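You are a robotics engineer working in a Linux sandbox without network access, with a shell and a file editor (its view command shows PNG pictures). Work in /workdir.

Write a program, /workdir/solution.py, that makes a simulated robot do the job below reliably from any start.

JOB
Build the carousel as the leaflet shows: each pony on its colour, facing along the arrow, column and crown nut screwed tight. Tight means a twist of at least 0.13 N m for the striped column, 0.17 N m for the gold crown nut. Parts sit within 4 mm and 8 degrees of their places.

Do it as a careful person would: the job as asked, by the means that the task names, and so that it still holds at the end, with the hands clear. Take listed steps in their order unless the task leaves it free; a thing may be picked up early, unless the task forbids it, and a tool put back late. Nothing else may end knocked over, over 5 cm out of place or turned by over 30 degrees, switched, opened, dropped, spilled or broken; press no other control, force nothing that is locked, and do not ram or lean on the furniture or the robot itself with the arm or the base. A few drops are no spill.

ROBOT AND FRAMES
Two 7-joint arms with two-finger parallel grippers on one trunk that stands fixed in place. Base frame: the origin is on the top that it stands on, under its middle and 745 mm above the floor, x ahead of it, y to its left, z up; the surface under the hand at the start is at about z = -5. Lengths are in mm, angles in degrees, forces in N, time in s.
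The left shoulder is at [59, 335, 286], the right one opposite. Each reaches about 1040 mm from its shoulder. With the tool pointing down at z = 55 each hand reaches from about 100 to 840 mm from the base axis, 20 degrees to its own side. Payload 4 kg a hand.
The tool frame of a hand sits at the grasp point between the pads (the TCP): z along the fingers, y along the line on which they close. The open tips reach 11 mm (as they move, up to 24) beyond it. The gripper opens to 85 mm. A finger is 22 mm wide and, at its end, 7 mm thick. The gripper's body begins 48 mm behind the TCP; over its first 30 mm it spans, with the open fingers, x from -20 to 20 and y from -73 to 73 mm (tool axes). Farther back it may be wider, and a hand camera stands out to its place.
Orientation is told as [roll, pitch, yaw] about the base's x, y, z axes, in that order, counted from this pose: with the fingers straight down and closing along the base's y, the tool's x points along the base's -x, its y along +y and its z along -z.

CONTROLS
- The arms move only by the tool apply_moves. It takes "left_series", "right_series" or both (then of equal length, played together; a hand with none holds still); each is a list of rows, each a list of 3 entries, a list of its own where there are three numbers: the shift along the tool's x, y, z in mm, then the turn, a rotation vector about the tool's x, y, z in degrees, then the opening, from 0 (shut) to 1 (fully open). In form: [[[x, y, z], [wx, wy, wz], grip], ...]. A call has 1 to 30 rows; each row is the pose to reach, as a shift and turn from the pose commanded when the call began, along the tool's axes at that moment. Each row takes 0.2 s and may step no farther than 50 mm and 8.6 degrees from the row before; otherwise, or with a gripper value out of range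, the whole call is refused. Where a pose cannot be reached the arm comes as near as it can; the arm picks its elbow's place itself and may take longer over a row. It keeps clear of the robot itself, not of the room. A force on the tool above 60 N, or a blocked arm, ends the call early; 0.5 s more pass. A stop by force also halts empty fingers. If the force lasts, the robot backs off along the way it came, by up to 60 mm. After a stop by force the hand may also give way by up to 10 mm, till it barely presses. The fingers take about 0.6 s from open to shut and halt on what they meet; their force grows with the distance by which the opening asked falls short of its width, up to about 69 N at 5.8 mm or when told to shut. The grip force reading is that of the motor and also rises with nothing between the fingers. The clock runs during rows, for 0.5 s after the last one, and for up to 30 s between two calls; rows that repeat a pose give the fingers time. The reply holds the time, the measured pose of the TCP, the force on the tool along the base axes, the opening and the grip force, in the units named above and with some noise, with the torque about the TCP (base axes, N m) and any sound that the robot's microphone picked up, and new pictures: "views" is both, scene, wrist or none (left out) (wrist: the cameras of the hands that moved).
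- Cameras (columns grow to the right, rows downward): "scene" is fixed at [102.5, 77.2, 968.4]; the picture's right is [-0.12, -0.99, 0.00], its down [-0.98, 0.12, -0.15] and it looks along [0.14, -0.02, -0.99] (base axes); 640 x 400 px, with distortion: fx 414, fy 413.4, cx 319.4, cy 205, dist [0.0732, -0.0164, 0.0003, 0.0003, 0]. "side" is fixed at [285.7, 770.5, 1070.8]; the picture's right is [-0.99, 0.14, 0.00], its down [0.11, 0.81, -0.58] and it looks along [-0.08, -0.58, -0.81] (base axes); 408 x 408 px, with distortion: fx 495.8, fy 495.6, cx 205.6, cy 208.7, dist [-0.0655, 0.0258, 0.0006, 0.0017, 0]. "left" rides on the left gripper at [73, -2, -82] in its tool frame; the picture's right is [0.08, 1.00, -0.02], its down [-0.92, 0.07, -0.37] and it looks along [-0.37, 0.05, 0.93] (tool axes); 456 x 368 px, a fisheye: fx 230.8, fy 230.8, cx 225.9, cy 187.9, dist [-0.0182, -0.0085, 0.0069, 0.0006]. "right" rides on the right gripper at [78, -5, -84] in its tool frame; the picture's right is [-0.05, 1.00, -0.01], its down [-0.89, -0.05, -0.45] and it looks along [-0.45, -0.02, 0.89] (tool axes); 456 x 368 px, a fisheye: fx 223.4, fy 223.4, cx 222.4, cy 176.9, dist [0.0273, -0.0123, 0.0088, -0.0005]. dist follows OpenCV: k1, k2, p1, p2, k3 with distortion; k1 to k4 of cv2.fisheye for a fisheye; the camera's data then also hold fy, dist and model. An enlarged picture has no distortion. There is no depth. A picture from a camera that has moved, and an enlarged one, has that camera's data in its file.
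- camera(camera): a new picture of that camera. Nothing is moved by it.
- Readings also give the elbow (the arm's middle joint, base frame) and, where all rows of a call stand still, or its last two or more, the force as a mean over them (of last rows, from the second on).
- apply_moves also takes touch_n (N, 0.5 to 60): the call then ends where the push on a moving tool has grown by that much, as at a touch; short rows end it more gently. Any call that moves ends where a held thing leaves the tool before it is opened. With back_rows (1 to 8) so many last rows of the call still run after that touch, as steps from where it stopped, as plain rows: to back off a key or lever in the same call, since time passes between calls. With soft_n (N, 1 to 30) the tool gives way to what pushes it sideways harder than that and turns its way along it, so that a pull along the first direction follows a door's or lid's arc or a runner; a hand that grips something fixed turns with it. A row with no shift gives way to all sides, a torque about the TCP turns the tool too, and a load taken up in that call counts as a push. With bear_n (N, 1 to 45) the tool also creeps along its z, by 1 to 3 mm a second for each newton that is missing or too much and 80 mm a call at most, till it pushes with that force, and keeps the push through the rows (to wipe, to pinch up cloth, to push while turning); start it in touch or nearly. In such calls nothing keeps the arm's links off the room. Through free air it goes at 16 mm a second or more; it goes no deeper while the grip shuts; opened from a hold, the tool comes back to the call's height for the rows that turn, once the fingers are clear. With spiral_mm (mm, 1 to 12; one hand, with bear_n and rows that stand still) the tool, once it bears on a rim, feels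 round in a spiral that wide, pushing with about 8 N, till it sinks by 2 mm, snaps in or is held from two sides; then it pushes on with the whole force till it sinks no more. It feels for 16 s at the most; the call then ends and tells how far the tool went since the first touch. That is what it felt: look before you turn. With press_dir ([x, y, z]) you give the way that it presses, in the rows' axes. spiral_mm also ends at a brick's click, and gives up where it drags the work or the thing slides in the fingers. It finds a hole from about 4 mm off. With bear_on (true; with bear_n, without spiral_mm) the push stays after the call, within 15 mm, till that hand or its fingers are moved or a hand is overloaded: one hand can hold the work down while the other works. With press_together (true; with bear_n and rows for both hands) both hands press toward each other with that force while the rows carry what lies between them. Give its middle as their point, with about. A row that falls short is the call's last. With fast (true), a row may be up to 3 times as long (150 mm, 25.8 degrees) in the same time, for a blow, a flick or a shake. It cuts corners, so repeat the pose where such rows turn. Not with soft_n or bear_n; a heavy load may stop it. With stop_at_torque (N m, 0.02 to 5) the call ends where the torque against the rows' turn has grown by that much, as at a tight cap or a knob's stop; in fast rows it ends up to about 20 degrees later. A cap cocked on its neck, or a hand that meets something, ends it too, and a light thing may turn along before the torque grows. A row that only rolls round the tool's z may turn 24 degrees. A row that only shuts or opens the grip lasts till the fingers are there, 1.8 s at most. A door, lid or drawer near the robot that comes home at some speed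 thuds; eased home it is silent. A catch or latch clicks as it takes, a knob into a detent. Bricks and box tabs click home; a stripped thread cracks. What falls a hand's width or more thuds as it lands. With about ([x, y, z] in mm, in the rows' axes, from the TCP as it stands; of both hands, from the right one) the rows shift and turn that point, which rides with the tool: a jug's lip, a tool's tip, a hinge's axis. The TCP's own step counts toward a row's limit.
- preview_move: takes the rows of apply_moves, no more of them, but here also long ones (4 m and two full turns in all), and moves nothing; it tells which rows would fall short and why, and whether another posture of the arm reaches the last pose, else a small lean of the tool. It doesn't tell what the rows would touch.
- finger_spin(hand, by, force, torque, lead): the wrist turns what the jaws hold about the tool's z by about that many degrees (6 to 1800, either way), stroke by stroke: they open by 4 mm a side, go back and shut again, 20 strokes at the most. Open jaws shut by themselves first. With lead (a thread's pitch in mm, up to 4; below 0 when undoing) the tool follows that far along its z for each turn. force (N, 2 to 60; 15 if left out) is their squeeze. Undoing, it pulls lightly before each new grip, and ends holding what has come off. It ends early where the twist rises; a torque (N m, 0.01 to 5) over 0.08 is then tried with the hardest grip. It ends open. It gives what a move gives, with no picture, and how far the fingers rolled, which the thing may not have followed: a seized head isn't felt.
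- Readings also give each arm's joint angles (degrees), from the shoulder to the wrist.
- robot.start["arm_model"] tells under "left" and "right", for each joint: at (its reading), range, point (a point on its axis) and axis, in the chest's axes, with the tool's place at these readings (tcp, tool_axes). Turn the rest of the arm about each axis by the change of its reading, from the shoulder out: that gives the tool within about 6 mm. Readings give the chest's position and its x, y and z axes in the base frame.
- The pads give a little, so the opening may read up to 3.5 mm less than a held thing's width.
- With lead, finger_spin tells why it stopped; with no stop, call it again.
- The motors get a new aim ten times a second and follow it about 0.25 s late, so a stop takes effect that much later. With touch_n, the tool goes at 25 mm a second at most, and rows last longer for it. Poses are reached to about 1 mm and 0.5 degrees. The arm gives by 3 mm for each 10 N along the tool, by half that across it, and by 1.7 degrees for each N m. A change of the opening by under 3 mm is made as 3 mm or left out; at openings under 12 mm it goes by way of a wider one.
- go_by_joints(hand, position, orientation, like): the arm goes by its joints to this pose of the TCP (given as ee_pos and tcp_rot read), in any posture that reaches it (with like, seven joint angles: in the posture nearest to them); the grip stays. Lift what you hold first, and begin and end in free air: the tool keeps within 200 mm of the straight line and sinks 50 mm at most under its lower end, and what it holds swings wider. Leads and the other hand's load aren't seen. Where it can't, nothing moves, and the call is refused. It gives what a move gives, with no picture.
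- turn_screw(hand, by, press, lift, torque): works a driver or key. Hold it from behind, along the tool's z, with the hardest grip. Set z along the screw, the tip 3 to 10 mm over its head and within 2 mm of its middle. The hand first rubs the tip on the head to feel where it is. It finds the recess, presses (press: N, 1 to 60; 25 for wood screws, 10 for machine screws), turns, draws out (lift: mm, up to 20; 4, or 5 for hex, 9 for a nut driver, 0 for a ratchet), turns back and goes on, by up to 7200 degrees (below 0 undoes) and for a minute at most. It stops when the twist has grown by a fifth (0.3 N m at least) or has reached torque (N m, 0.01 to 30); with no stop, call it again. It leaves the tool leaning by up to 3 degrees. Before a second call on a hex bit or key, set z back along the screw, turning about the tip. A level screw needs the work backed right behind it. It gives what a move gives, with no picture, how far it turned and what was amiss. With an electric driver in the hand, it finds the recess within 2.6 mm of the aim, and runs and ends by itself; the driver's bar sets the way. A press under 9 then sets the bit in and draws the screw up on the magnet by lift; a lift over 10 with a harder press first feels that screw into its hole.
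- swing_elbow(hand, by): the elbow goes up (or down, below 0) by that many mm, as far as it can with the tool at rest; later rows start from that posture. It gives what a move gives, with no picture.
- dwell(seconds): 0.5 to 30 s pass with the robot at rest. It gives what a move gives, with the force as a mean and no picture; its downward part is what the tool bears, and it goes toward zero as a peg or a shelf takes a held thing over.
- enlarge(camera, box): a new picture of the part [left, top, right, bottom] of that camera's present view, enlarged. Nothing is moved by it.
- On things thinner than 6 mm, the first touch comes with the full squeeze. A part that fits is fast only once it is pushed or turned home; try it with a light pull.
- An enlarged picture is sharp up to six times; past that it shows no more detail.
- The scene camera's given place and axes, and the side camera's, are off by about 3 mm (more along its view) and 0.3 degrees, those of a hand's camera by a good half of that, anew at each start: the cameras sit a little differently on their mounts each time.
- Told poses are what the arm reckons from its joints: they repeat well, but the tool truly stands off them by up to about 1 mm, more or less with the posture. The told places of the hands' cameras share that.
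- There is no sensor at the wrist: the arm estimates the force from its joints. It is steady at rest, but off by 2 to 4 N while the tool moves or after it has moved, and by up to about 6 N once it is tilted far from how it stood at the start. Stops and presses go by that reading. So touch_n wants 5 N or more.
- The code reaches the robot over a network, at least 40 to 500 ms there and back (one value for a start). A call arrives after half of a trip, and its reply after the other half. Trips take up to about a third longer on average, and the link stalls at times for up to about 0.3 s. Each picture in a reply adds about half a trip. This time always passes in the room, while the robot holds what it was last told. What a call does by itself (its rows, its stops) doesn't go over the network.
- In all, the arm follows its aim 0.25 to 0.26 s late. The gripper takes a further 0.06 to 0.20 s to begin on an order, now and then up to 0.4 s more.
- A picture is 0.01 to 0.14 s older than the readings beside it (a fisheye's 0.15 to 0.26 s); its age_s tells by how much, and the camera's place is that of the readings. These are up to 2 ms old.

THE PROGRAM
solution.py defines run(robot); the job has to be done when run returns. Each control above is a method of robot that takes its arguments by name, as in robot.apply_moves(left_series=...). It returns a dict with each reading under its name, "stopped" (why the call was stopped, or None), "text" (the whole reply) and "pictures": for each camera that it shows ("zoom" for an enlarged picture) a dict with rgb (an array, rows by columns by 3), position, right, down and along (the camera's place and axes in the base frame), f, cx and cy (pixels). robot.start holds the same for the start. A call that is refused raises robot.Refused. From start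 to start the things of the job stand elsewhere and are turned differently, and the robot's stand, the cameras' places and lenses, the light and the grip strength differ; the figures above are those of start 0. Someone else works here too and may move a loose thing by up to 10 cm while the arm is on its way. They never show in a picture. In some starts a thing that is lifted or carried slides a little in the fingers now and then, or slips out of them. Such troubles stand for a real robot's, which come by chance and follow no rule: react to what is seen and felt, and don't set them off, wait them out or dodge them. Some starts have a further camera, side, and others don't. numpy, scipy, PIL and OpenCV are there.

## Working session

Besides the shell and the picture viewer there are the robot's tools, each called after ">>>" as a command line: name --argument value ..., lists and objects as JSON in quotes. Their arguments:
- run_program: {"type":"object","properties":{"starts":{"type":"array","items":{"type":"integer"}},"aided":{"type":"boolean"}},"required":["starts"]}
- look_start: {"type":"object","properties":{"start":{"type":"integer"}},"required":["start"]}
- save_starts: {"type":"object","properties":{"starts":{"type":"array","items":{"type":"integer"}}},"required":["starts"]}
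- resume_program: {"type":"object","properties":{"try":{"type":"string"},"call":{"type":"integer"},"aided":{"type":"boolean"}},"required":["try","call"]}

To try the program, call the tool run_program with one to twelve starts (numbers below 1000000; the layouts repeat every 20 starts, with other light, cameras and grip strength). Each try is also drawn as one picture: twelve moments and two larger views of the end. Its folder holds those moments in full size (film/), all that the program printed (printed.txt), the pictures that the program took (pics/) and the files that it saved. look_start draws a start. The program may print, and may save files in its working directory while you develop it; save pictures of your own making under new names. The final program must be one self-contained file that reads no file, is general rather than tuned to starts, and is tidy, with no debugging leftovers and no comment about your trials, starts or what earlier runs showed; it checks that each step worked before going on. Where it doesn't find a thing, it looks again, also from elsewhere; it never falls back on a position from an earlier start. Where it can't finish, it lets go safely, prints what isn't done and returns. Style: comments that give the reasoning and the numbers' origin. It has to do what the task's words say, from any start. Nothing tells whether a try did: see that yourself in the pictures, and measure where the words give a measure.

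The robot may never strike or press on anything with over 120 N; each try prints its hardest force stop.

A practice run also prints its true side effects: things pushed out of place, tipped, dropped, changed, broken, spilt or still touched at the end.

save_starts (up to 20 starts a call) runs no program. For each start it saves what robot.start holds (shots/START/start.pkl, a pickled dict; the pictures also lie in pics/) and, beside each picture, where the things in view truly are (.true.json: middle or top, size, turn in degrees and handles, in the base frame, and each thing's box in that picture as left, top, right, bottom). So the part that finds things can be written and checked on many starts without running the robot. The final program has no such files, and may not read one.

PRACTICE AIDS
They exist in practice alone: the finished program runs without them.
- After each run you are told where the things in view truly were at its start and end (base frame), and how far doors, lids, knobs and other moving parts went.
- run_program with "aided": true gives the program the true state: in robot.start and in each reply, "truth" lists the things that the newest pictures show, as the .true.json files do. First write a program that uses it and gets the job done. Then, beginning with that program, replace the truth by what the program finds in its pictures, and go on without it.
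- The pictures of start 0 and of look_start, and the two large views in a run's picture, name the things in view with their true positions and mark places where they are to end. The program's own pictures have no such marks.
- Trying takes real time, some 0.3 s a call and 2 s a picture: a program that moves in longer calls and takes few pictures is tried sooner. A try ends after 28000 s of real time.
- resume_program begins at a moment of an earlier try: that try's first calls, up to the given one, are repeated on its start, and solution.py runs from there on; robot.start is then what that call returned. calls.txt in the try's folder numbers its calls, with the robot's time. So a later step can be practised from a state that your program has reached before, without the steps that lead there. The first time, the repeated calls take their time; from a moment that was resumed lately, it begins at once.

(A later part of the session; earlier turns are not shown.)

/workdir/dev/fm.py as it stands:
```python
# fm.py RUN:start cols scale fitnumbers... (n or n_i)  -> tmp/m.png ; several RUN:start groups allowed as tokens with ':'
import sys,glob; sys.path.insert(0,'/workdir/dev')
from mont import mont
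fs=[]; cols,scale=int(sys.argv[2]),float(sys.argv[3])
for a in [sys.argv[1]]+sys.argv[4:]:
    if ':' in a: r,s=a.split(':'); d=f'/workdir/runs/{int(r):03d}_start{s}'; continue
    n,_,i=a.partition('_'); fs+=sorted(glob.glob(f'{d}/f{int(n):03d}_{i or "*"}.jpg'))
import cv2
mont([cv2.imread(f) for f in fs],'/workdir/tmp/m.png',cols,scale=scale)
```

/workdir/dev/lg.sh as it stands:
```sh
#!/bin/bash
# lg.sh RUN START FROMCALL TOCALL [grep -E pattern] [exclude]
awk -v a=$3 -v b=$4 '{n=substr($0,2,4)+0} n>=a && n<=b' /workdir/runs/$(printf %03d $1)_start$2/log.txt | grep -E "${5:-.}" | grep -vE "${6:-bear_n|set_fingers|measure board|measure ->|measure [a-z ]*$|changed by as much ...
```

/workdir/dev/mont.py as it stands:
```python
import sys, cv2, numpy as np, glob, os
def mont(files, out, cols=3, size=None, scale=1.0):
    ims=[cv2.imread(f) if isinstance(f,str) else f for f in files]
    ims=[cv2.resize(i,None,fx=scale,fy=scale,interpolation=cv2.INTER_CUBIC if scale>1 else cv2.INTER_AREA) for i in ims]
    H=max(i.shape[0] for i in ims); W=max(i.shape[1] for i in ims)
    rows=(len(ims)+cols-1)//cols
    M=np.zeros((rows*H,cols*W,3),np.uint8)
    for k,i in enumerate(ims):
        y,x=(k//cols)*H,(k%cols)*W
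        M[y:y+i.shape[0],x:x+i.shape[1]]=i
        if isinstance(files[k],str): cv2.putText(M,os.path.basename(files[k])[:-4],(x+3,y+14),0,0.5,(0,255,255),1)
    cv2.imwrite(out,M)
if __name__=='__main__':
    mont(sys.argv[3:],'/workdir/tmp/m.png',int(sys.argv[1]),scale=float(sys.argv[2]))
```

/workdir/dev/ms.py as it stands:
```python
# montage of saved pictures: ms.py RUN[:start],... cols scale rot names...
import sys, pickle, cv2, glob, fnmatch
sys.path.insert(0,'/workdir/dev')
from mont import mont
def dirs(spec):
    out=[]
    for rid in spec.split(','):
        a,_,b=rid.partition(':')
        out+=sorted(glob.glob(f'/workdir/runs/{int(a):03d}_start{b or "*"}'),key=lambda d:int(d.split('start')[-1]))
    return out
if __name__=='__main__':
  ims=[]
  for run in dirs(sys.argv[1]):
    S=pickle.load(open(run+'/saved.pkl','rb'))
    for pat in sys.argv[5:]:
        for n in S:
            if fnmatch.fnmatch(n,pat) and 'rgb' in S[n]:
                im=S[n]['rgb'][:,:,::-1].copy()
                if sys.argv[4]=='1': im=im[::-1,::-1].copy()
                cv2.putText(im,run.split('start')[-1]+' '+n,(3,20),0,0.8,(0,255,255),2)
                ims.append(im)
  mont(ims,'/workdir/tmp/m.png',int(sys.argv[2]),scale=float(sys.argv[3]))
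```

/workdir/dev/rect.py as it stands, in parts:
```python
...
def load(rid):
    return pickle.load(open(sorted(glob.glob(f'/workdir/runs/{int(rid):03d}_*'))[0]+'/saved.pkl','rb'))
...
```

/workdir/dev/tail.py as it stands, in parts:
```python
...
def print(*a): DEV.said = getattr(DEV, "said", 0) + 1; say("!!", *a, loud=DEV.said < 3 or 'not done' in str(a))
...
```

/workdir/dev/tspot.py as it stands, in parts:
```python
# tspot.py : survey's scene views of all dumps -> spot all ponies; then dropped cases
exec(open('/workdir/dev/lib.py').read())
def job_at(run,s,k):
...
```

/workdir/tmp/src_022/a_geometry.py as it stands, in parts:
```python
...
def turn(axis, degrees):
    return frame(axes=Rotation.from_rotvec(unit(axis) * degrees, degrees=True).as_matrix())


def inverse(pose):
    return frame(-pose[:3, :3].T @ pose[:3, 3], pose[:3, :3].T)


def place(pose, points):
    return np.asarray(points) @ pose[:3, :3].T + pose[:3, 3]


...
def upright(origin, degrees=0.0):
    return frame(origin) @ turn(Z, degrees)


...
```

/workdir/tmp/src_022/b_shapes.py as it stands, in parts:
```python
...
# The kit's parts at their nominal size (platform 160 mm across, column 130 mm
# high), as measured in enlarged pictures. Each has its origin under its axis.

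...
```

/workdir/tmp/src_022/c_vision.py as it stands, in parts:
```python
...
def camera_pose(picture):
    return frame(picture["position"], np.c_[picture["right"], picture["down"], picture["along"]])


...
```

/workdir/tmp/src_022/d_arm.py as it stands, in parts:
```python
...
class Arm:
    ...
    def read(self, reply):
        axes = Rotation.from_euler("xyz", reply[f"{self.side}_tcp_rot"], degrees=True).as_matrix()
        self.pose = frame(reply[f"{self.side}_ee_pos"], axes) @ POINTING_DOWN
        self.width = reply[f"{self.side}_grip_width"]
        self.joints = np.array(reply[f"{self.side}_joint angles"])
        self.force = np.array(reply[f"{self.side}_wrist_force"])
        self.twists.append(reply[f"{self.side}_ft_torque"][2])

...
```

View /workdir/tmp/m.png

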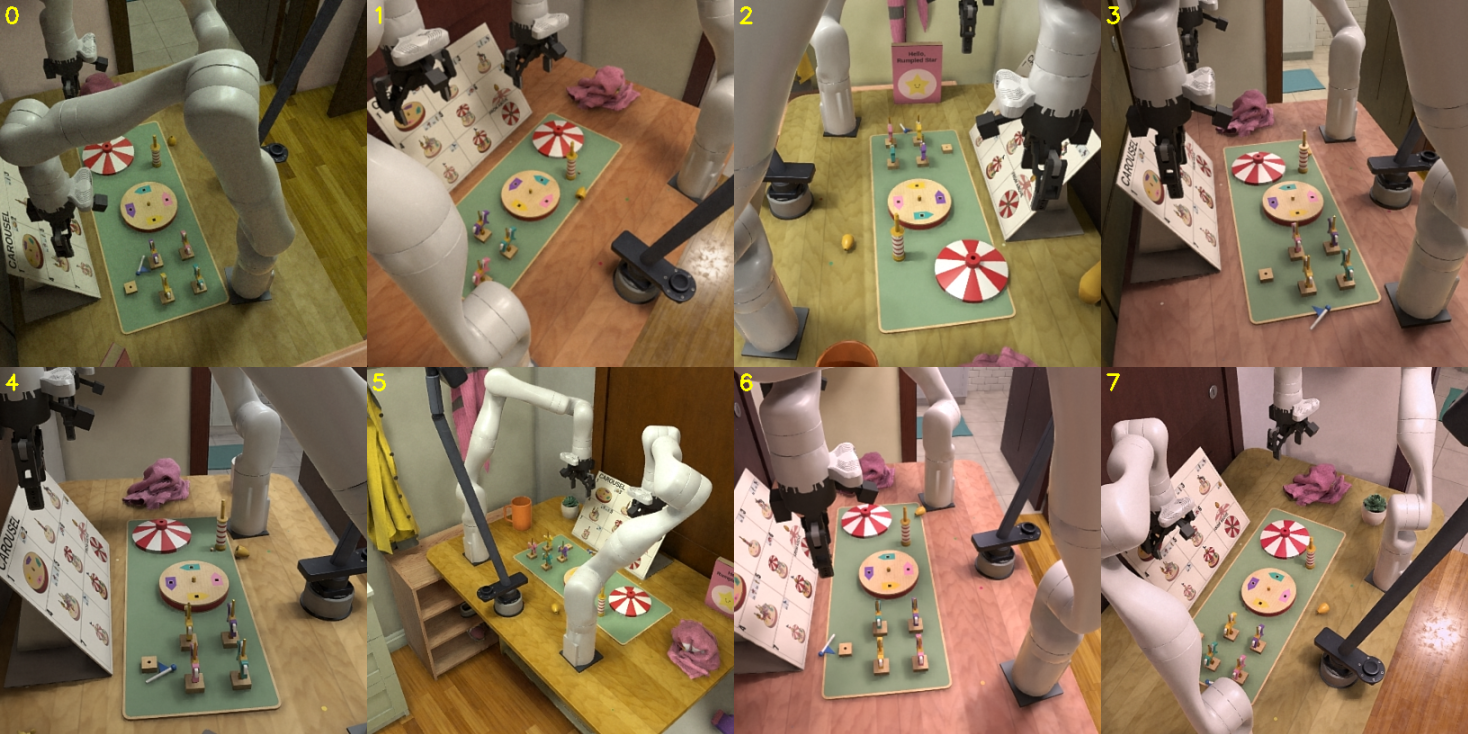

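```bash
cd /workdir; cat > tmp/t1.py <<'E'
exec(open('/workdir/dev/lib.py').read())
def ray(p,uv):
    K=np.array([[p['f'],0,p['cx']],[0,p.get('fy',p['f']),p['cy']],[0,0,1]])
    n=cv2.undistortPoints(np.array([[uv]],float),K,np.array(p.get('dist',[0]*5),float))[0,0]
    return np.array(p['position']),camera_pose(p)[:3,:3]@np.r_[n,1]
for s,uvs in ((5,[(148,245),(78,57)]),(7,[(282,331),(407,114)]),(1,[(320,283),(407,200)])):
    p=pickle.load(open(f'shots/{s}/start.pkl','rb'))['pictures']['side']
    for uv in uvs:
        o,d=ray(p,uv); print(s,(o-d*o[1]/d[1]).round())
ims=[]
for s in (0,1,4,5,7,9,10,12,13,19):
    st=pickle.load(open(f'shots/{s}/start.pkl','rb'))
    T=json.load(open(glob.glob(f'shots/{s}/pics/*scene.true.json')[0])); T=T if isinstance(T,list) else T['things']
    b=next(t for t in T if 'board' in t['name']); B=upright(b['centre'],b['yaw'])
    if B[0,1]<0: B=B@turn(Z,180)
    p=st['pictures']['scene']
    xs,ys=np.meshgrid(np.arange(-700,700,3.),np.arange(600,-400,-3.))
    P=place(B,np.stack([xs,ys,xs*0-3],-1)); L=place(inverse(camera_pose(p)),P)
    K=np.array([[p['f'],0,p['cx']],[0,p.get('fy',p['f']),p['cy']],[0,0,1]])
    uv=cv2.projectPoints(L.reshape(-1,1,3),np.zeros(3),np.zeros(3),K,np.array(p.get('dist',[0]*5),float))[0].reshape(*xs.shape,2).astype(np.float32)
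    im=cv2.remap(p['rgb'][:,:,::-1].copy(),uv,None,1)
    for y in (300,400,500): cv2.line(im,(0,(600-y)//3),(30,(600-y)//3),(0,255,255),1); cv2.line(im,(380,(600-y)//3),(470,(600-y)//3),(0,255,255),1)
    cv2.putText(im,f"{s} {b['size'][0]/660:.2f} {b['centre'][0]}",(40,25),0,.7,(0,255,255),2); ims.append(im)
mont(ims[:9],'/workdir/tmp/m.png',3,scale=1)
E
python3 tmp/t1.py
```

```text
5 [-29.   0. 100.]
5 [-162.    0.  723.]
7 [-42.   0.  88.]
7 [-124.    0.  745.]
1 [-14.   0. 142.]
1 [-71.   0. 421.]
```

View /workdir/tmp/m.png

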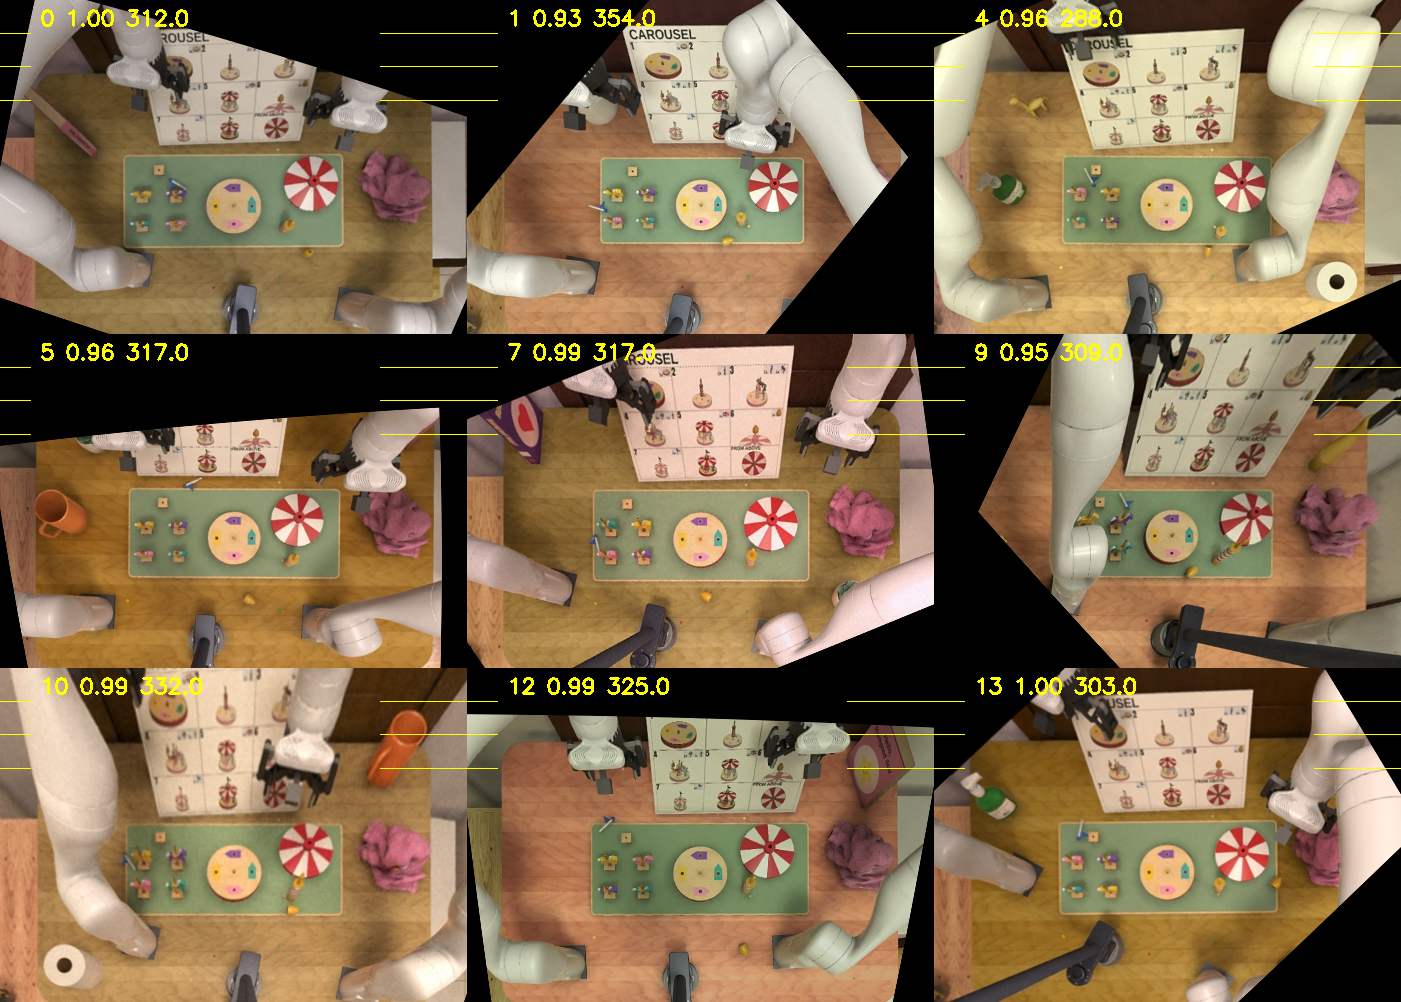

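```bash
cd /workdir; W=200 dev/lg.sh 22 45 1236 1284 . 'bear_n|measure board|measure ->|spot|platform|canopy' | tail -24; echo; cat dev/pecks.py; python3 dev/pecks.py 22 51 1600 2446 150 | grep -vE 'measure (platform|canopy)|spot|swing' | head -90
```

```text
1266 advance pennant
1266 measure pennant
1267 swing -> right [452.8 41.6 123.8] yaw -179.9 lean 180.0 q [42. 41. -3. 82. 2. 57. 135.] like [43. 41. -0. 82. 0. 57. 137.]
1268 set_fingers -> right 85.0 reads 85.2 gf 0.0 T 0.15
1271 set_fingers -> right 85.0 reads 85.2 gf 0.1 T -0.04
1273 fit#261 measure pennant m=0.54 [479. 125.2 4.9] yaw 2.6 lean 90.2 | err [46.7 123.2 1.7] yaw -178 tilt 87
1273 fit#262 measure pennant m=0.44 [474.1 112.9 14.4] yaw 1.1 lean 87.3 | err [40.9 110.7 13.8] yaw -180 tilt 87
1273 fit#263 measure pennant m=0.46 [473.1 101.7 17.1] yaw 1.4 lean 87.8 | err [39.9 99.6 16.9] yaw -180 tilt 87
1273 misfit -> pennant [-258.1 50.5 -157.6] yaw 124.6 lean 90.2
1273 plan -> None
1273 plan -> right h29.5 tool [474.1 94.4 20.9] yaw -177.4 lean 179.8 to board tool [390.3 -260.5 21.3] yaw 154.8 lean 179.4 cpu 144
1273 grasp 
1274 set_fingers -> right 66.0 reads 66.0 gf 0.0 T 0.0
1277 fit#265 sight pennant m=0.55 [479.2 124.1 4.9] yaw 2.6 lean 90.2 | err [47. 122.2 1.7] yaw -178 tilt 87
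1277 fit#266 sight pennant m=0.54 [478.5 139. 5.] yaw 2.6 lean 90.2 | err [46.3 137.1 1.7] yaw -178 tilt 87
1278 sl [0.2 0.9 0.5] [474.1 92.5 40.1] yaw -177.7 lean 179.6 F [-1.4 -0.1 0.9] T 0.06 w 66.0
1279 sl [-0.8 -0.5 -0.2] [475.1 93.9 24.1] yaw -177.2 lean 179.9 F [-0.6 0.1 1.1] T 0.07 w 66.0
1280 sl [0.3 -0.3 -0.8] [474. 93.7 19.7] yaw -177.3 lean 179.6 F [-1. 0.4 2.8] T 0.07 w 66.0
1281 set_fingers -> right 0.0 reads 0.0 gf 45.7 T 0.03
1281 withdraw 
1281 release 
1282 set_fingers -> right 66.0 reads 66.4 gf 0.0 T 0.03
1283 !! the fingers missed the pennant
1284 swing -> right [305.7 -7.6 228.2] yaw 180.0 lean 179.8 q [52. 18. -1. 101. 0. 62. 127.] like [53. 18. -0. 100. 0. 62. 127.]

# pecks.py RUN START FROM TO : compact log with pecks folded
import re,sys
run,s,a,b=map(int,sys.argv[1:5]); W=int(sys.argv[5]) if len(sys.argv)>5 else 160; row=[]; prev=''; lastfit=None
def flush():
    global row
    if row: print('   pecks:',' '.join(row)[:3000]); row=[]
for l in open(f'/workdir/runs/{run:03d}_start{s}/log.txt'):
    m=re.match(r'\[ *(\d+) +[\d.]+\] +(.*)',l)
    if not m or not a<=int(m[1])<=b: continue
    t=' '.join(m[2].split()).replace('[ ','[').replace(' ]',']')
    if t.startswith('slide'):
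        if prev.startswith('stopped'):
            v=re.findall(r'\[(.*?)\]',t); p=[float(x) for x in v[1].split()]
            row.append((f"@{m[1]} ({p[0]},{p[1]}) " if not row else '')+f"{p[2]}")
    elif t.startswith('bear_n'):
        q=t.split(); row.append(f"{q[1]}/{q[2]}:{float(q[5].strip('],')):.0f}:{100*float(q[-1]):.0f}")
    elif re.match(r'stopped.*(touch|push on|force on the tool changed)|swing|set_fingers -> \w+ [1-9]|fit#\d+ measure board|withdraw|release|grasp|measure \w|calibrate|put|screw $',t): pass
    elif t.startswith('set_fingers') and row: row.append('|'+t.split()[5])
    else:
        k=re.sub(r'fit#\d+ | moved \[.*?\]','',t)
        if k!=lastfit: flush(); print(m[1],re.sub(r' moved \[.*?\]| age 0','',t)[:W])
        lastfit=k
    prev=t
flush()
   pecks: @1602 (330.8,287.9) 44.5 44.4 44.6 44.4 44.3 44.5 44.6 44.6 44.3 44.5 44.6 44.6 44.5 44.5
1665 !! nothing bears the pennant
1673 measure -> True size [0.931 0.931 0.985]
1679 measure -> True size [0.931 0.931 0.985]
1679 advance pennant
1685 fit#250 measure pennant m=0.13 [341.4 312.8 -1.4] yaw 159.9 lean 16.4 | err [-20.4 -8.1 21.5] yaw 172 tilt 110
1685 fit#251 measure pennant m=0.81 [345.7 300. 20.1] yaw -11.7 lean 109.2 | err [-2.4 1.3 -1.5] yaw 0 tilt 110
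1685 measure -> True size [0.931 0.931 0.985]
1685 misfit -> pennant [-194.5 -123.5 -134.9] yaw 131.2 lean 109.2
1685 plan -> left h22 tool [347.4 325.1 34.7] yaw 86.2 lean 150.8 to nut tool [276.4 103.1 174.] yaw -120.8 lean 100.0 cpu 131
1689 fit#253 sight pennant m=0.80 [346.4 297. 20.6] yaw -11.9 lean 110.1 | err [-1.7 -1.9 -1.4] yaw 0 tilt 110
1689 fit#254 sight pennant m=0.80 [346.4 297. 20.6] yaw -12.0 lean 110.1 | err [-1.7 -1.9 -1.4] yaw 0 tilt 110
   pecks: @1692 (349.1,322.7) 36.4 |5.4
1696 REFUSED go_by_joints it found no way there; nothing moved {'position': array([278., 105., 213.]), 'orientation': array([-0., 80., 59.]), 'like': array
1701 fit#255 check_load pennant m=0.82 [265.9 85. 188.9] yaw 171.4 lean 1.3 | err [-1.5 -1.8 -1.2] yaw 1 tilt 0
1701 fit#256 check_load pennant m=0.85 [266.5 85.8 190.2] yaw 171.3 lean 0.6 | err [-0.7 -0.4 0.1] yaw 1 tilt 0
1701 fit#257 aim nut m=0.27 [265.8 83.1 138.4] yaw -142.9 lean 0.0 | err [-1.2 0.1 -0.8] yaw -86 tilt 0
   pecks: @1705 (277.2,103.5) 184.8 184.7 186.2 186.7 186.4 184.7 184.6 186.6 186.7 186.4 186.5 186.6 186.6 186.4 186.6 185.1 184.8 184.8 184.7 186.5 186.8 186.9 186.3 186.3 186.5 186.9 186.5 186.4 186.7 186.7 186.4 186.2 185.0 184.9 184.8 186.3 186.4
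1885 plan -> left h22 tool [279.8 104. 186.4] yaw -118.3 lean 97.8 to board tool [349. 320.4 37.1] yaw 86.7 lean 151.5 cpu 132
1887 REFUSED go_by_joints it found no way there; nothing moved {'position': array([349., 320., 115.]), 'orientation': array([-1., -28., -93.]), 'like': arr
1892 fit#259 check_load pennant m=0.66 [347.3 296.7 36.6] yaw -10.4 lean 105.6 | err [-0.8 -1.2 -0.5] yaw 4 tilt 109
1892 fit#260 check_load pennant m=0.57 [347.3 292.2 35.5] yaw -11.6 lean 110.9 | err [-1.4 -6.7 -4.] yaw 2 tilt 109
1895 fit#261 check_load pennant m=0.70 [347.5 296.8 38.9] yaw -11.9 lean 110.4 | err [-0.8 -1.2 -1.3] yaw 4 tilt 113
1895 fit#262 check_load pennant m=0.64 [347.2 292.3 36.] yaw -11.9 lean 111.1 | err [-1.1 -5.8 -4.5] yaw 4 tilt 113
   pecks: @1899 (348.4,322.3) 39.1
1901 !! the pennant does not go down
1909 measure -> True size [0.931 0.931 0.985]
1915 measure -> True size [0.931 0.931 0.985]
1915 advance pennant
1921 fit#267 measure pennant m=0.80 [344.9 298.8 21.1] yaw -13.3 lean 110.2 | err [-1.7 0.6 -1.] yaw -0 tilt 111
1921 measure -> True size [0.931 0.931 0.985]
1921 misfit -> pennant [-193.8 -123.1 -134.] yaw 129.6 lean 110.2
1921 plan -> left h22 tool [347.1 324.2 35.2] yaw 85.0 lean 149.8 to nut tool [276. 102.6 174.1] yaw -120.6 lean 100.0 cpu 136
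1926 fit#269 sight pennant m=0.80 [345.7 296.3 21.6] yaw -13.3 lean 111.2 | err [-1.1 -2. -0.9] yaw -0 tilt 111
1926 fit#270 sight pennant m=0.79 [345.7 296.2 21.6] yaw -13.3 lean 111.2 | err [-1.1 -2.1 -0.9] yaw -0 tilt 111
   pecks: @1929 (348.0,322.4) 36.8 |5.4
1933 REFUSED go_by_joints it found no way there; nothing moved {'position': array([277., 104., 214.]), 'orientation': array([-0., 80., 59.]), 'like': array
1938 fit#271 check_load pennant m=0.85 [265.2 84.4 188.4] yaw 171.9 lean 1.5 | err [-1.2 -1.6 -0.6] yaw -0 tilt 0
1938 fit#272 check_load pennant m=0.78 [264.8 83.7 187.5] yaw 171.8 lean 2.4 | err [-1.8 -2.7 -1.6] yaw -0 tilt 0
1938 fit#273 aim nut m=0.20 [264.8 83.3 138.6] yaw -143.0 lean 0.0 | err [-2.2 0.3 -0.7] yaw -86 tilt 0
   pecks: @1942 (276.4,103.3) 185.1 185.0 185.6 186.7 186.7 185.0 185.3 186.6 186.6 186.8 186.6 186.8 186.7 187.0 186.7 185.1 184.9 185.1 184.9 186.6 186.8 186.6 186.6 186.6 186.9 186.8 186.7 186.6 186.9 186.6 186.9 186.6 186.4 185.1 184.9 186.7 185.1
2122 plan -> left h22 tool [278.4 102.2 185.1] yaw -117.6 lean 98.3 to board tool [348. 320. 37.6] yaw 85.5 lean 150.1 cpu 137
2124 REFUSED go_by_joints it found no way there; nothing moved {'position': array([348., 320., 116.]), 'orientation': array([-1., -30., -95.]), 'like': arr
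2129 fit#275 check_load pennant m=0.66 [345.9 295.4 37.9] yaw -11.9 lean 108.3 | err [-0.2 -0.2 -0.4] yaw 4 tilt 110
2129 fit#276 check_load pennant m=0.67 [345.4 291.1 34.8] yaw -12.3 lean 109.0 | err [-0.6 -4.6 -3.8] yaw 4 tilt 110
2132 fit#277 check_load pennant m=0.67 [345.5 296.4 38.8] yaw -13.7 lean 110.3 | err [-0. -0.9 -0.4] yaw 4 tilt 113
2132 fit#278 check_load pennant m=0.69 [345.3 293.2 37.1] yaw -13.9 lean 111.4 | err [-0.4 -4.3 -2.6] yaw 4 tilt 113
   pecks: @2136 (348.2,322.2) 39.6
2138 !! the pennant does not go down
2146 measure -> True size [0.931 0.931 0.985]
2152 measure -> True size [0.931 0.931 0.985]
2152 advance pennant
2158 fit#283 measure pennant m=0.78 [344.2 298.3 21.] yaw -14.7 lean 110.2 | err [-1.8 0.9 -1.] yaw 0 tilt 112
2158 measure -> True size [0.931 0.931 0.985]
2158 misfit -> pennant [-193. -123.2 -134.4] yaw 128.2 lean 110.2
2158 plan -> left h22 tool [347. 323.6 35.1] yaw 83.6 lean 149.8 to nut tool [275.9 102.6 174.4] yaw -120.8 lean 100.0 cpu 142
2163 fit#285 sight pennant m=0.79 [344.9 295.5 21.5] yaw -14.4 lean 111.0 | err [-1.4 -2.1 -1.] yaw 1 tilt 112
   pecks: @2166 (347.7,321.1) 36.9 |5.4
2170 REFUSED go_by_joints it found no way there; nothing moved {'position': array([277., 105., 213.]), 'orientation': array([-0., 80., 59.]), 'like': array
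2175 fit#287 check_load pennant m=0.82 [265.2 84.7 189.5] yaw 171.5 lean 1.8 | err [-1.4 -1.3 -0.6] yaw 1 tilt 0
2175 fit#288 check_load pennant m=0.73 [266.6 87.1 192.8] yaw 172.1 lean 2.5 | err [1. 2.8 2.9] yaw 1 tilt 0
2175 fit#289 aim nut m=0.26 [265. 83.9 138.9] yaw -142.8 lean 0.0 | err [-1. 0.9 -0.4] yaw -86 tilt 0
   pecks: @2179 (276.7,103.9) 185.0 184.7 186.1 186.2 186.4 184.6 184.7 186.0 186.3 186.3 186.2 186.5 186.1 186.2 186.1 184.6 184.8 184.6 184.6 186.3 186.2 186.2 186.1 186.3 185.9 186.1 186.2 186.1 186.2 186.3 185.9 186.4 184.9 184.7 184.7 184.9 186.2
2359 plan -> left h22 tool [279.7 103.3 186.2] yaw -115.3 lean 97.8 to board tool [347.8 319.1 38.2] yaw 84.9 lean 150.9 cpu 143
2361 REFUSED go_by_joints it found no way there; nothing moved {'position': array([348., 319., 116.]), 'orientation': array([-1., -29., -95.]), 'like': arr
2366 fit#291 check_load pennant m=0.72 [344.9 295. 38.9] yaw -12.8 lean 108.4 | err [-0. -0.7 -0.7] yaw 3 tilt 109
2366 fit#292 check_load pennant m=0.69 [344.4 292.1 36.4] yaw -12.7 lean 108.5 | err [-0.4 -3.7 -3.1] yaw 3 tilt 109
   pecks: @2370 (346.5,320.3) 39.0
2372 !! the pennant does not go down
2380 measure -> True size [0.931 0.931 0.985]
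2386 measure -> True size [0.931 0.931 0.985]
2386 advance pennant
2392 fit#297 measure pennant m=0.80 [343.2 298.5 21.1] yaw -17.3 lean 110.3 | err [-1.7 0.4 -1.] yaw -0 tilt 112
2392 measure -> True size [0.931 0.931 0.985]
2392 misfit -> pennant [-192.9 -123.6 -133.9] yaw 125.5 lean 110.3
2392 plan -> left h22 tool [347.2 323.7 35.1] yaw 81.1 lean 149.7 to nut tool [275.6 102.3 174.] yaw -120.7 lean 100.0 cpu 147
2396 fit#299 sight pennant m=0.79 [343.8 295.8 21.5] yaw -16.9 lean 111.0 | err [-1.4 -2.3 -1.] yaw 0 tilt 112
2396 fit#300 sight pennant m=0.78 [343.8 295.8 21.5] yaw -16.9 lean 111.0 | err [-1.4 -2.4 -1.] yaw 0 tilt 112
   pecks: @2399 (347.6,321.8) 36.8 |5.4
2403 REFUSED go_by_joints it found no way there; nothing moved {'position': array([276., 104., 212.]), 'orientation': array([-0., 80., 59.]), 'like': array
2408 fit#301 check_load pennant m=0.82 [264.5 84.3 188.4] yaw 171.7 lean 0.6 | err [-1.7 -2.1 -0.6] yaw 1 tilt 1
2408 fit#302 check_load pennant m=0.77 [264.1 83.7 187.7] yaw 171.6 lean 1.0 | err [-2.3 -3. -1.4] yaw 1 tilt 1
2408 fit#303 aim nut m=0.26 [265.1 82.8 138.4] yaw -142.8 lean 0.0 | err [-0.9 -0.2 -0.8] yaw -87 tilt 0
   pecks: @2412 (276.4,103.1) 186.5 185.0
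2419 advance pennant
2428 fit#305 measure pennant m=0.73 [266.9 82.9 151.5] yaw 167.6 lean 2.2 | err [1.1 0.9 -1.9] yaw -0 tilt 2
2428 measure -> True size [0.931 0.931 0.985]
2428 fit#307 misfit nut m=0.45 [266.7 83.4 137.2] yaw -141.9 lean 0.0 | err [0.7 0.4 -2.1] yaw -86 tilt 0
2428 misfit -> pennant [0.2 0.5 -2.2] yaw -49.7 lean 2.2
2428 plan -> left h53 tool [264.5 84.4 223.1] yaw -162.4 lean 177.8 to nut tool [266.7 83.4 225.4] yaw -162.4 lean 180.0 cpu 149
```

```bash
cd /workdir; cat dev/pen.py; python3 dev/pen.py '02[12]' | cut -c1-260; python3 dev/fm.py 22:45 4 0.6 261 22:51 255 257
```

```text
import re,glob,sys
name=sys.argv[2] if len(sys.argv)>2 else 'pennant'
for f in sorted(glob.glob(f'runs/{sys.argv[1]}_start*/log.txt')):
    on=False; out=[]
    for l in open(f):
        if ' advance ' in l or ' set_upright' in l: on=name in l
        if not on: continue
        m=re.search(r'plan -> (\w+) h([\d.]+) tool .*? lean ([\d.]+) to (\w+) tool .*lean ([\d.]+)',l)
        if m: out.append([f"{m[1][0]} h{m[2]} {180-float(m[3]):.0f}>{m[4]} {180-float(m[5]):.0f}",'',0,''])
        m=re.search(r'check_load .* m=([\d.]+) .*err \[(.*?)\] yaw (\S+) tilt (\d+)',l)
        if m and out and 'last' in dir() and last!=l[:6]: out[-1][1]=f"m{m[1]} e[{' '.join(m[2].split())}] t{m[4]}"
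        elif 'check_load' in l and out and last!=l[:6]: out[-1][1]=re.search(r'm=[\d.]+',l)[0]
        last=l[:6] if 'check_load' in l else ''
        if 'stopped:' in l and out: out[-1][2]+=1
        if '!!' in l and out: out[-1][3]+=l.split('!!')[1].strip()[:22]
    if out: print(f[5:-8],' || '.join(' '.join(map(str,o)).strip() for o in out)[:420])
021_start1 l h53 36>nut 45 m0.68 e[-0.4 -0.5 -1.6] t1 2 || r h53 2>nut 0  0
021_start20 l h53 25>nut 62 m0.66 e[-0.3 -0.1 -1.3] t1 1 || l h53 2>nut 0  0
021_start22 l h22 36>nut 45 m0.57 e[0.4 -0.3 -2.5] t1 1 || l h53 2>nut 0  0
021_start27 l h53 26>nut 62 m0.48 e[-0.4 -1. -1.2] t1 2 || l h53 3>nut 0  0 the pennant is not whe || l h53 6>nut 0  0 the pennant is not whe || l h53 2>nut 0  0
021_start29 l h22 7>nut 80  2 || l h22 8>board 8  0 || l h22 8>board 8  0 || l h22 8>board 8  0 the pennant slipped ou || r h22 8>nut 80 m0.73 e[-0.3 -0.1 -1.] t2 37 || r h22 80>board 9 m0.78 e[-0.3 -1.1 0.7] t87 1 the pennant does not g || l h22 7>nut 80 m0.7
021_start30 l h22 7>nut 80 m0.68 e[1.4 1.4 -1.2] t1 2 || l h53 3>nut 0  0
021_start34 l h53 27>board 27 m0.74 e[-0.8 0.9 -1.2] t91 1 || l h22 29>nut 62 m0.62 e[1. 0.3 0.4] t4 2 || l h53 2>nut 0  0
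021_start36 l h53 33>nut 55 m0.68 e[-0.6 -0.6 0.1] t1 1 || l h53 1>nut 0  0
021_start37 l h22 7>nut 80 m0.67 e[-0.3 -0.6 0.6] t1 1 || l h53 2>nut 0  0
022_start41 l h22 36>nut 45 m0.70 e[0.4 0.2 -0.9] t1 1 || l h53 2>nut 0  0
022_start42 l h22 36>nut 45 m0.57 e[-1.8 0.1 -2.] t1 12 || l h53 2>nut 0  0
022_start45 r h29.5 0>board 1  0 the fingers missed the || r h29.5 18>board 22  0 the pennant is not wheno hand gets at the peno hand gets at the peno hand gets at the peno hand gets at the peno hand gets at the peno hand gets at the peno hand gets at the peno
022_start46 r h29.5 2>board 28  2 the fingers missed the || r h29.5 2>board 28 m0.72 e[0.7 0.4 -0.2] t90 2 || r h22 19>nut 70 m0.73 e[-0.3 -0.6 1.3] t1 1 || r h53 2>nut 0  0
022_start47 l h53 42>nut 45 m0.72 e[0.1 -0.2 -1.2] t1 1 || l h53 0>nut 0  0
022_start51 l h22 35>nut 45 m0.64 e[-1.3 -3.7 -3.3] t6 1 || l h22 37>board 37 m0.65 e[-2. 3.8 -3.2] t9 37 || l h22 37>board 37 m0.69 e[-3.9 2.1 -3.4] t9 37 || l h22 37>board 37 m0.63 e[0.1 4.2 -3.1] t9 38 nothing bears the penn || l h22 29>nut 80 m0.82 e[-1.5 
```

View /workdir/tmp/m.png

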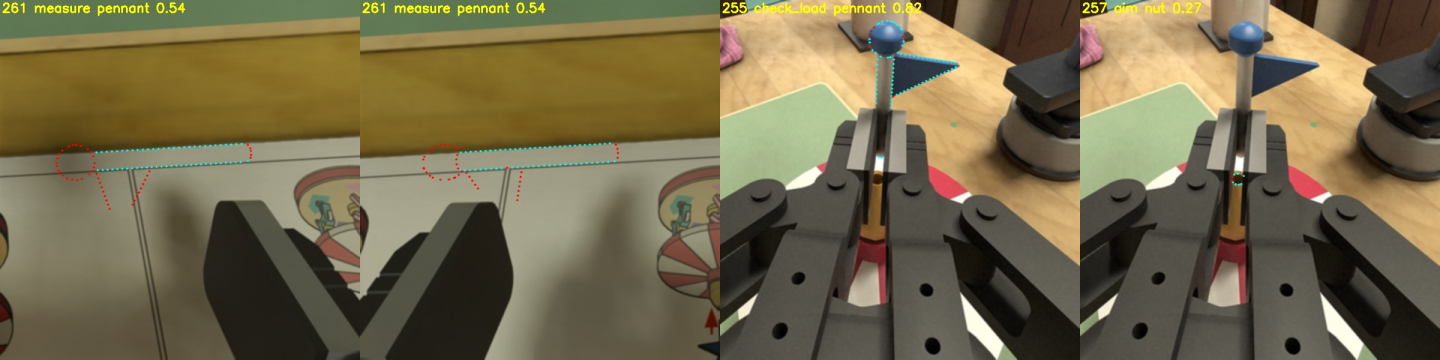

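```bash
cd /workdir; cat > dev/pk.py <<'E'
# pk.py RUN START FROM TO : position and force of each stopped slide
import re,sys,numpy as np
np.set_printoptions(precision=1,suppress=True,linewidth=200)
run,s,a,b=map(int,sys.argv[1:5]); prev=''; R=[]; before=None
for l in open(f'/workdir/runs/{run:03d}_start{s}/log.txt'):
    m=re.match(r'\[ *(\d+) +[\d.]+\] +(.*)',l)
    if not m or not a<=int(m[1])<=b: continue
    t=m[2]
    if t.startswith('slide'):
        v=[np.array(x.split(),float) for x in re.findall(r'\[(.*?)\]',t)]
        if prev.startswith('stopped'): R.append(np.r_[v[1],v[2]-before[2],v[1][:2]-before[1][:2]])
        before=v
    prev=t
R=np.array(R); R[:,:3]-=R[0,:3]
for r in R[np.argsort(R[:,2])][:int(sys.argv[5]) if len(sys.argv)>5 else 99]: print(r)
E
python3 dev/pk.py 22 51 1701 1885 18; echo; python3 dev/pk.py 22 51 2408 2419;  W=200 dev/lg.sh 22 51 2408 2419 slide xxx | tail -5; grep -n 'pennant does not go' runs/021_start29/log.txt
```

```text
[ 0.   0.  -0.2  0.3 -0.3  0.6  0.6  0.1]
[ 0.2  0.  -0.1  0.3 -0.3  1.1  0.5 -0.9]
[-0.4 -0.1 -0.1  1.2 -0.2  1.1  0.3 -0.4]
[ 1.1 -0.4 -0.1 -0.1 -0.5  1.1 -0.7 -0.2]
[ 0.  -0.9  0.  -0.2 -0.4  0.6 -0.4  0. ]
[-0.2 -0.6  0.   0.1  1.1  1.6 -0.1  0.2]
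[ 0.   0.   0.   0.3 -1.2  0.8 -0.1 -1.2]
[ 0.8 -1.6  0.   1.1 -0.2  1.  -0.3  0. ]
[ 0.1 -1.7  0.1  0.3  0.5  1.3  0.6 -0.6]
[-0.7 -1.7  0.2  0.8 -0.2  2.   0.2  0. ]
[-0.7 -0.8  0.3  0.8 -0.5  1.2  1.7  0.2]
[-2.4 -1.5  1.4  0.1  0.1  1.3 -0.4 -0.1]
[0.3 2.7 1.4 0.2 0.1 1.  0.3 0. ]
[ 2.5 -1.5  1.5 -0.2  0.4  0.5 -0.5 -0.9]
[ 0.   5.2  1.5 -0.2  0.1  0.5  0.   0. ]
[ 1.7  4.3  1.5  0.  -0.2  1.1  0.  -0.1]
[-3.6 -1.4  1.6  0.6  0.6  1.  -0.5 -0.8]
[-3.5  2.   1.6  0.1  0.7  1.2  0.  -1.1]

[ 0.3 -0.6 -1.5  0.6 -0.2  1.4 -0.3 -1.5]
[ 0.   0.   0.   0.2 -2.8  1.2  0.3 -0.4]
2412 sl [-0.3 0.6 -27.2] [276.4 103.1 186.5] yaw -118.6 lean 99.0 F [-0.4 -2.9 1.9] T 0.43 w 5.4
2414 sl [-0.2 0.8 -0.2] [277.4 102.9 192.7] yaw -117.2 lean 99.5 F [-1.3 -0.2 0.2] T 0.52 w 5.4
2415 sl [0.1 -0.5 0.3] [277.1 104.2 190.7] yaw -119.8 lean 99.7 F [-1. -0.5 0.6] T 0.23 w 5.4
2416 sl [0.2 -0.3 0.] [277. 104. 189.5] yaw -118.1 lean 99.2 F [-0.7 -0.3 0.6] T 0.37 w 5.4
2417 sl [0.5 1.2 -25.7] [276.7 102.5 185.] yaw -118.8 lean 98.7 F [-0.1 -0.5 2.] T 0.44 w 5.4
1453:[1355 1960.0] !! the pennant does not go down
```

```bash
cd /workdir; grep -n 'advance pennant' runs/022_start51/log.txt | head -1; python3 dev/pecks.py 22 51 1040 1110 170 | grep -vE 'measure (platform|canopy)|spot|swing' | tail -22; python3 dev/pecks.py 22 42 800 1615 170 | grep -vE 'measure (platform|canopy)|spot|swing|REFUSED' | cut -c1-260 | head -60
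```

```text
1206:[1065 1800.9] advance pennant
1071 fit#222 measure pennant m=0.82 [246.9 431.1 -6.6] yaw 31.0 lean 80.0 | err [-0.4 -2.4 1.] yaw 1 tilt 81
1071 measure -> True size [0.931 0.931 0.985]
1071 misfit -> pennant [-196.3 -279.9 -160.4] yaw 172.8 lean 80.0
1071 plan -> left h22 tool [261.5 408. 18.4] yaw -57.7 lean 145.0 to nut tool [270.1 109. 185.1] yaw -104.1 lean 135.0 cpu 124
1075 fit#224 sight pennant m=0.49 [247.2 432.6 -6.4] yaw 30.8 lean 80.3 | err [-0.1 -1.1 1.] yaw 1 tilt 81
1075 fit#225 sight pennant m=0.57 [246.2 434.2 -6.7] yaw 30.4 lean 79.6 | err [-1.2 0.5 1.] yaw 0 tilt 81
   pecks: @1078 (260.8,410.8) 18.5 |5.4
1088 fit#226 check_load pennant m=0.36 [265.7 89.5 186.9] yaw -25.5 lean 1.6 | err [-1.1 -0.3 -0.8] yaw 5 tilt 1
1088 fit#227 check_load pennant m=0.54 [263.8 84. 184.7] yaw -23.5 lean 5.3 | err [-1.5 -2.8 -3.2] yaw 6 tilt 1
1088 fit#228 aim nut m=0.18 [265.4 86. 137.3] yaw -141.8 lean 0.0 | err [-1.6 -3. -2.] yaw -85 tilt 0
1088 fit#229 aim nut m=0.17 [261. 89.5 137.3] yaw -142.0 lean 0.0 | err [-6. 0.5 -2.] yaw -85 tilt 0
1091 fit#230 check_load pennant m=0.64 [265.3 87. 187.5] yaw -21.8 lean 2.7 | err [-1.3 -3.7 -3.3] yaw 6 tilt 6
1091 fit#231 check_load pennant m=0.57 [265.2 85.6 180.6] yaw -21.6 lean 3.1 | err [-1.5 -4.9 -10.2] yaw 6 tilt 6
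1091 fit#232 aim nut m=0.22 [266.8 88.7 137.3] yaw -141.9 lean 0.0 | err [-0.2 -0.3 -2.] yaw -85 tilt 0
1091 fit#233 aim nut m=0.24 [266.6 88.8 137.3] yaw -141.9 lean 0.0 | err [-0.4 -0.2 -2.] yaw -85 tilt 0
1095 plan -> left h22 tool [270.9 113.3 177.3] yaw -102.1 lean 142.6 to board tool [344.7 282.7 32.8] yaw 107.7 lean 142.6 cpu 125
1097 REFUSED go_by_joints it found no way there; nothing moved {'position': array([345., 283., 94.]), 'orientation': array([0., 37., -72.]), 'like': array([34., 38., -0., 114.
1102 fit#234 check_load pennant m=0.65 [338.2 304.7 27.8] yaw -171.3 lean 0.5 | err [-2. 3.8 -3.2] yaw 8 tilt 9
1102 fit#235 check_load pennant m=0.56 [338.2 304.5 20.7] yaw -171.8 lean 1.1 | err [-2. 4.4 -10.3] yaw 7 tilt 9
1102 fit#236 aim board m=0.67 [281.9 92.1 -4.2] yaw -82.3 lean 0.0 | err [-1.1 -0.9 -1.3] yaw -0 tilt 0
1102 fit#237 aim board m=0.67 [281.9 92.1 -4.2] yaw -82.3 lean 0.0 | err [-1.1 -0.9 -1.4] yaw -0 tilt 0
   pecks: @1106 (344.0,284.3) 44.2
   pecks: @800 (286.7,152.6) 87.8
802 !! it found no way there; nothing moved
809 measure -> True size [0.942 0.942 1.036]
809 advance pink pony
817 fit#176 measure pink pony m=0.12 [279.3 126.1 -10.] yaw 99.2 lean 20.1 | err [5.6 -12.2 25.9] yaw -70 tilt 88
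817 fit#177 measure pink pony m=0.65 [274. 106.1 9.4] yaw 169.2 lean 87.6 | err [0.3 1.6 0.3] yaw 0 tilt 88
817 measure -> True size [0.942 0.942 1.036]
817 misfit -> pink pony [-104.2 1.4 5.] yaw -97.1 lean 87.6
817 plan -> None
817 plan -> left h4 tool [275.7 115.4 31.1] yaw -100.2 lean 177.6 to board tool [415.4 82.7 26.8] yaw -91.4 lean 164.5 cpu 93
821 fit#179 sight pink pony m=0.81 [273.8 104.4 9.4] yaw 169.1 lean 87.7 | err [0.2 -0.1 0.3] yaw 0 tilt 88
825 set_fingers -> left 0.0 reads 7.5 gf 77.6 T 0.08
831 fit#181 check_load pink pony m=0.51 [409.2 72.4 24.2] yaw 176.9 lean 84.3 | err [-0.6 0.3 -0.8] yaw -2 tilt 79
831 fit#182 check_load pink pony m=0.43 [411. 72.6 30.5] yaw 178.6 lean 90.6 | err [-0.4 0.9 0.] yaw -0 tilt 79
834 fit#183 check_load pink pony m=0.50 [409.1 72.1 23.4] yaw 178.3 lean 87.9 | err [-0. 0.3 0.3] yaw -1 tilt 85
834 fit#184 check_load pink pony m=0.51 [409.9 72.9 25.7] yaw 178.6 lean 88.5 | err [0.5 1.1 2.1] yaw -0 tilt 85
   pecks: @838 (415.0,86.0) 28.2
840 advance pink pony
849 fit#185 measure pink pony m=0.61 [408.2 73.1 3.1] yaw 179.0 lean 89.5 | err [-0.6 -0.6 -1.4] yaw 0 tilt 90
849 fit#186 measure pink pony m=0.61 [408.2 73.1 3.1] yaw 179.0 lean 89.5 | err [-0.6 -0.6 -1.4] yaw 0 tilt 90
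849 fit#187 measure pink pony m=0.61 [408.1 73.1 3.1] yaw 179.0 lean 89.5 | err [-0.6 -0.6 -1.4] yaw 0 tilt 90
849 fit#188 measure pink pony m=0.61 [408.2 73.1 3.1] yaw 179.0 lean 89.5 | err [-0.6 -0.6 -1.4] yaw 0 tilt 90
849 fit#191 measure pink pony m=0.61 [408.1 73.1 3.1] yaw 179.0 lean 89.5 | err [-0.6 -0.6 -1.4] yaw 0 tilt 90
849 measure -> True size [0.942 0.942 1.036]
849 misfit -> pink pony [-80. 137.3 -1.2] yaw -87.3 lean 89.5
849 plan -> None
849 plan -> left h90 tool [409.8 172.4 25.3] yaw 89.0 lean 145.5 to board tool [259.6 152.8 99.8] yaw -171.4 lean 125.0 cpu 97
853 fit#193 sight pink pony m=0.72 [407.8 69.7 4.1] yaw 179.1 lean 89.9 | err [-1. -4.1 -0.8] yaw 0 tilt 90
853 fit#194 sight pink pony m=0.71 [407.8 69.6 4.] yaw 179.1 lean 89.9 | err [-1. -4.2 -0.9] yaw 0 tilt 90
   pecks: @856 (409.3,169.7) 26.2 |4.7
864 fit#195 check_load pink pony m=0.39 [239.7 150. 32.] yaw -80.5 lean 0.5 | err [-1.6 1.3 -1.8] yaw -1 tilt 0
864 fit#196 check_load pink pony m=0.38 [239.4 150. 30.7] yaw -81.1 lean 0.4 | err [-1.8 1.4 -3.1] yaw -1 tilt 0
864 fit#197 check_load pink pony m=0.39 [239.7 150. 31.9] yaw -80.5 lean 0.5 | err [-1.6 1.3 -1.8] yaw -1 tilt 0
864 fit#198 check_load pink pony m=0.24 [228.1 146.9 33.8] yaw -82.5 lean 10.7 | err [-3.8 0.3 -0.8] yaw -2 tilt 0
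864 fit#199 check_load pink pony m=0.36 [239.7 150.1 31.8] yaw -84.3 lean 0.5 | err [-0.8 1.5 -2.] yaw -4 tilt 0
864 fit#200 check_load pink pony m=0.34 [212. 129.3 27.9] yaw -67.9 lean 20.6 | err [-15.1 -8.1 -9.1] yaw 12 tilt 0
864 fit#201 check_load pink pony m=0.35 [235.9 149.6 33.3] yaw -85.5 lean 4.1 | err [-1.5 1.4 -0.6] yaw -6 tilt 0
864 fit#202 check_load pink pony m=0.26 [222.9 134.5 24.6] yaw -73.3 lean 13.0 | err [-10.2 -5.8 -10.4] yaw 7 tilt 0
864 fit#203 aim board m=0.79 [335.4 1.8 0.3] yaw -80.9 lean 0.0 | err [-0.6 -0.2 1.4] yaw 0 tilt 0
   pecks: @868 (262.0,151.9) 110.4 110.6 110.3 110.3 110.3 110.5 110.5 110.6 110.5 110.6 110.4 110.4 110.6 110.6 110.5 110.6 110.5 110.4 110.5 110.4 110.6 110.5 110.4 110.2 110.6 110.5 110.4 110.2 110.4 110.5 110.4 110.6 110.5 110.6 110.1 110.3 110.4
1048 plan -> left h90 tool [265.8 150.6 110.4] yaw -171.4 lean 125.0 to board tool [247.2 245.1 99.4] yaw -171.3 lean 125.1 cpu 98
1052 fit#205 check_load pink pony m=0.22 [227.2 241.8 31.9] yaw -81.2 lean 1.0 | err [-3.6 1.2 -1.8] yaw -8 tilt 4
1052 fit#206 check_load pink pony m=0.33 [227.5 242. 33.] yaw -80.8 lean 1.3 | err [-1.3 1.6 -0.7] yaw -8 tilt 4
1052 fit#207 check_load pink pony m=0.26 [227.2 241.8 32.1] yaw -79.9 lean 1.1 | err [-3.6 1.2 -1.7] yaw -7 tilt 4
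1052 fit#208 check_load pink pony m=0.32 [231.7 245.8 33.2] yaw -82.6 lean 2.6 | err [0.3 3.5 -0.7] yaw -10 tilt 4
1052 fit#209 check_load pink pony m=0.22 [214.1 237.6 32.8] yaw -81.7 lean 12.3 | err [-5.4 -0.2 -2.1] yaw -9 tilt 4
1052 fit#210 check_load pink pony m=0.18 [205.7 234.6 33.7] yaw -80.9 lean 18.7 | err [-8.8 -1.4 -2.7] yaw -8 tilt 4
1052 fit#211 check_load pink pony m=0.20 [202.2 232.8 34.8] yaw -76.4 lean 21.1 | err [-10.5 -2.1 -2.3] yaw -3 tilt 4
1052 fit#212 check_load pink pony m=0.15 [207.4 216.3 37.8] yaw -70.2 lean 24.2 | err [-7.6 -9.9 -0.3] yaw 3 tilt 4
1052 fit#213 aim board m=0.66 [335. 2.1 0.3] yaw -80.9 lean 0.0 | err [-1. 0.1 1.4] yaw 0 tilt 0
   pecks: @1056 (246.9,245.1) 110.6 110.5 110.4 110.4 110.3 110.7 110.3 110.4 110.4 110.3 110.4 110.5 110.5 110.5 110.3 110.6 110.6 110.6 110.6 110.6 110.5 110.4 110.3 110.5 110.5 110.6 110.5 110.2 110.4 110.4 110.4 110.5 110.7 110.7 110.6 110.7 110.4
1236 plan -> left h90 tool [250.3 244.8 110.4] yaw -171.0 lean 124.9 to board tool [261.7 152.5 99.4] yaw -171.4 lean 125.1 cpu 99
1240 fit#215 check_load pink pony m=0.23 [242.9 149.4 31.5] yaw -81.1 lean 1.4 | err [-3.2 0.7 -2.3] yaw -8 tilt 4
1240 fit#216 check_load pink pony m=0.37 [243.1 149.5 32.7] yaw -80.5 lean 0.9 | err [-1.1 1. -1.1] yaw -8 tilt 4
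1240 fit#217 check_load pink pony m=0.24 [242.9 149.4 31.9] yaw -80.5 lean 1.8 | err [-3.5 0.7 -1.9] yaw -7 tilt 4
1240 fit#218 check_load pink pony m=0.30 [241.9 152.6 29.6] yaw -83.3 lean 2.1 | err [-1.9 2.5 -4.3] yaw -10 tilt 4
1240 fit#219 check_load pink pony m=0.23 [230.1 144.8 32.4] yaw -80.7 lean 11.5 | err [-5.3 -0.9 -2.4] yaw -8 tilt 4
1240 fit#220 check_load pink pony m=0.17 [221. 143. 33.4] yaw -81.5 lean 18.4 | err [-8.6 -1.7 -2.9] yaw -8 tilt 4
1240 fit#221 check_load pink pony m=0.20 [228.7 134.7 25.2] yaw -68.4 lean 12.1 | err [-9.3 -5.7 -9.7] yaw 5 tilt 4
1240 fit#222 check_load pink pony m=0.16 [221.5 123.5 37.7] yaw -69.4 lean 24.8 | err [-8. -10.6 -0.6] yaw 4 tilt 4
```

```bash
cd /workdir; python3 dev/fm.py 22:42 4 0.62 195 206 22:51 226 227 22:44 68 22:51 230
```

```text
(no output)
```

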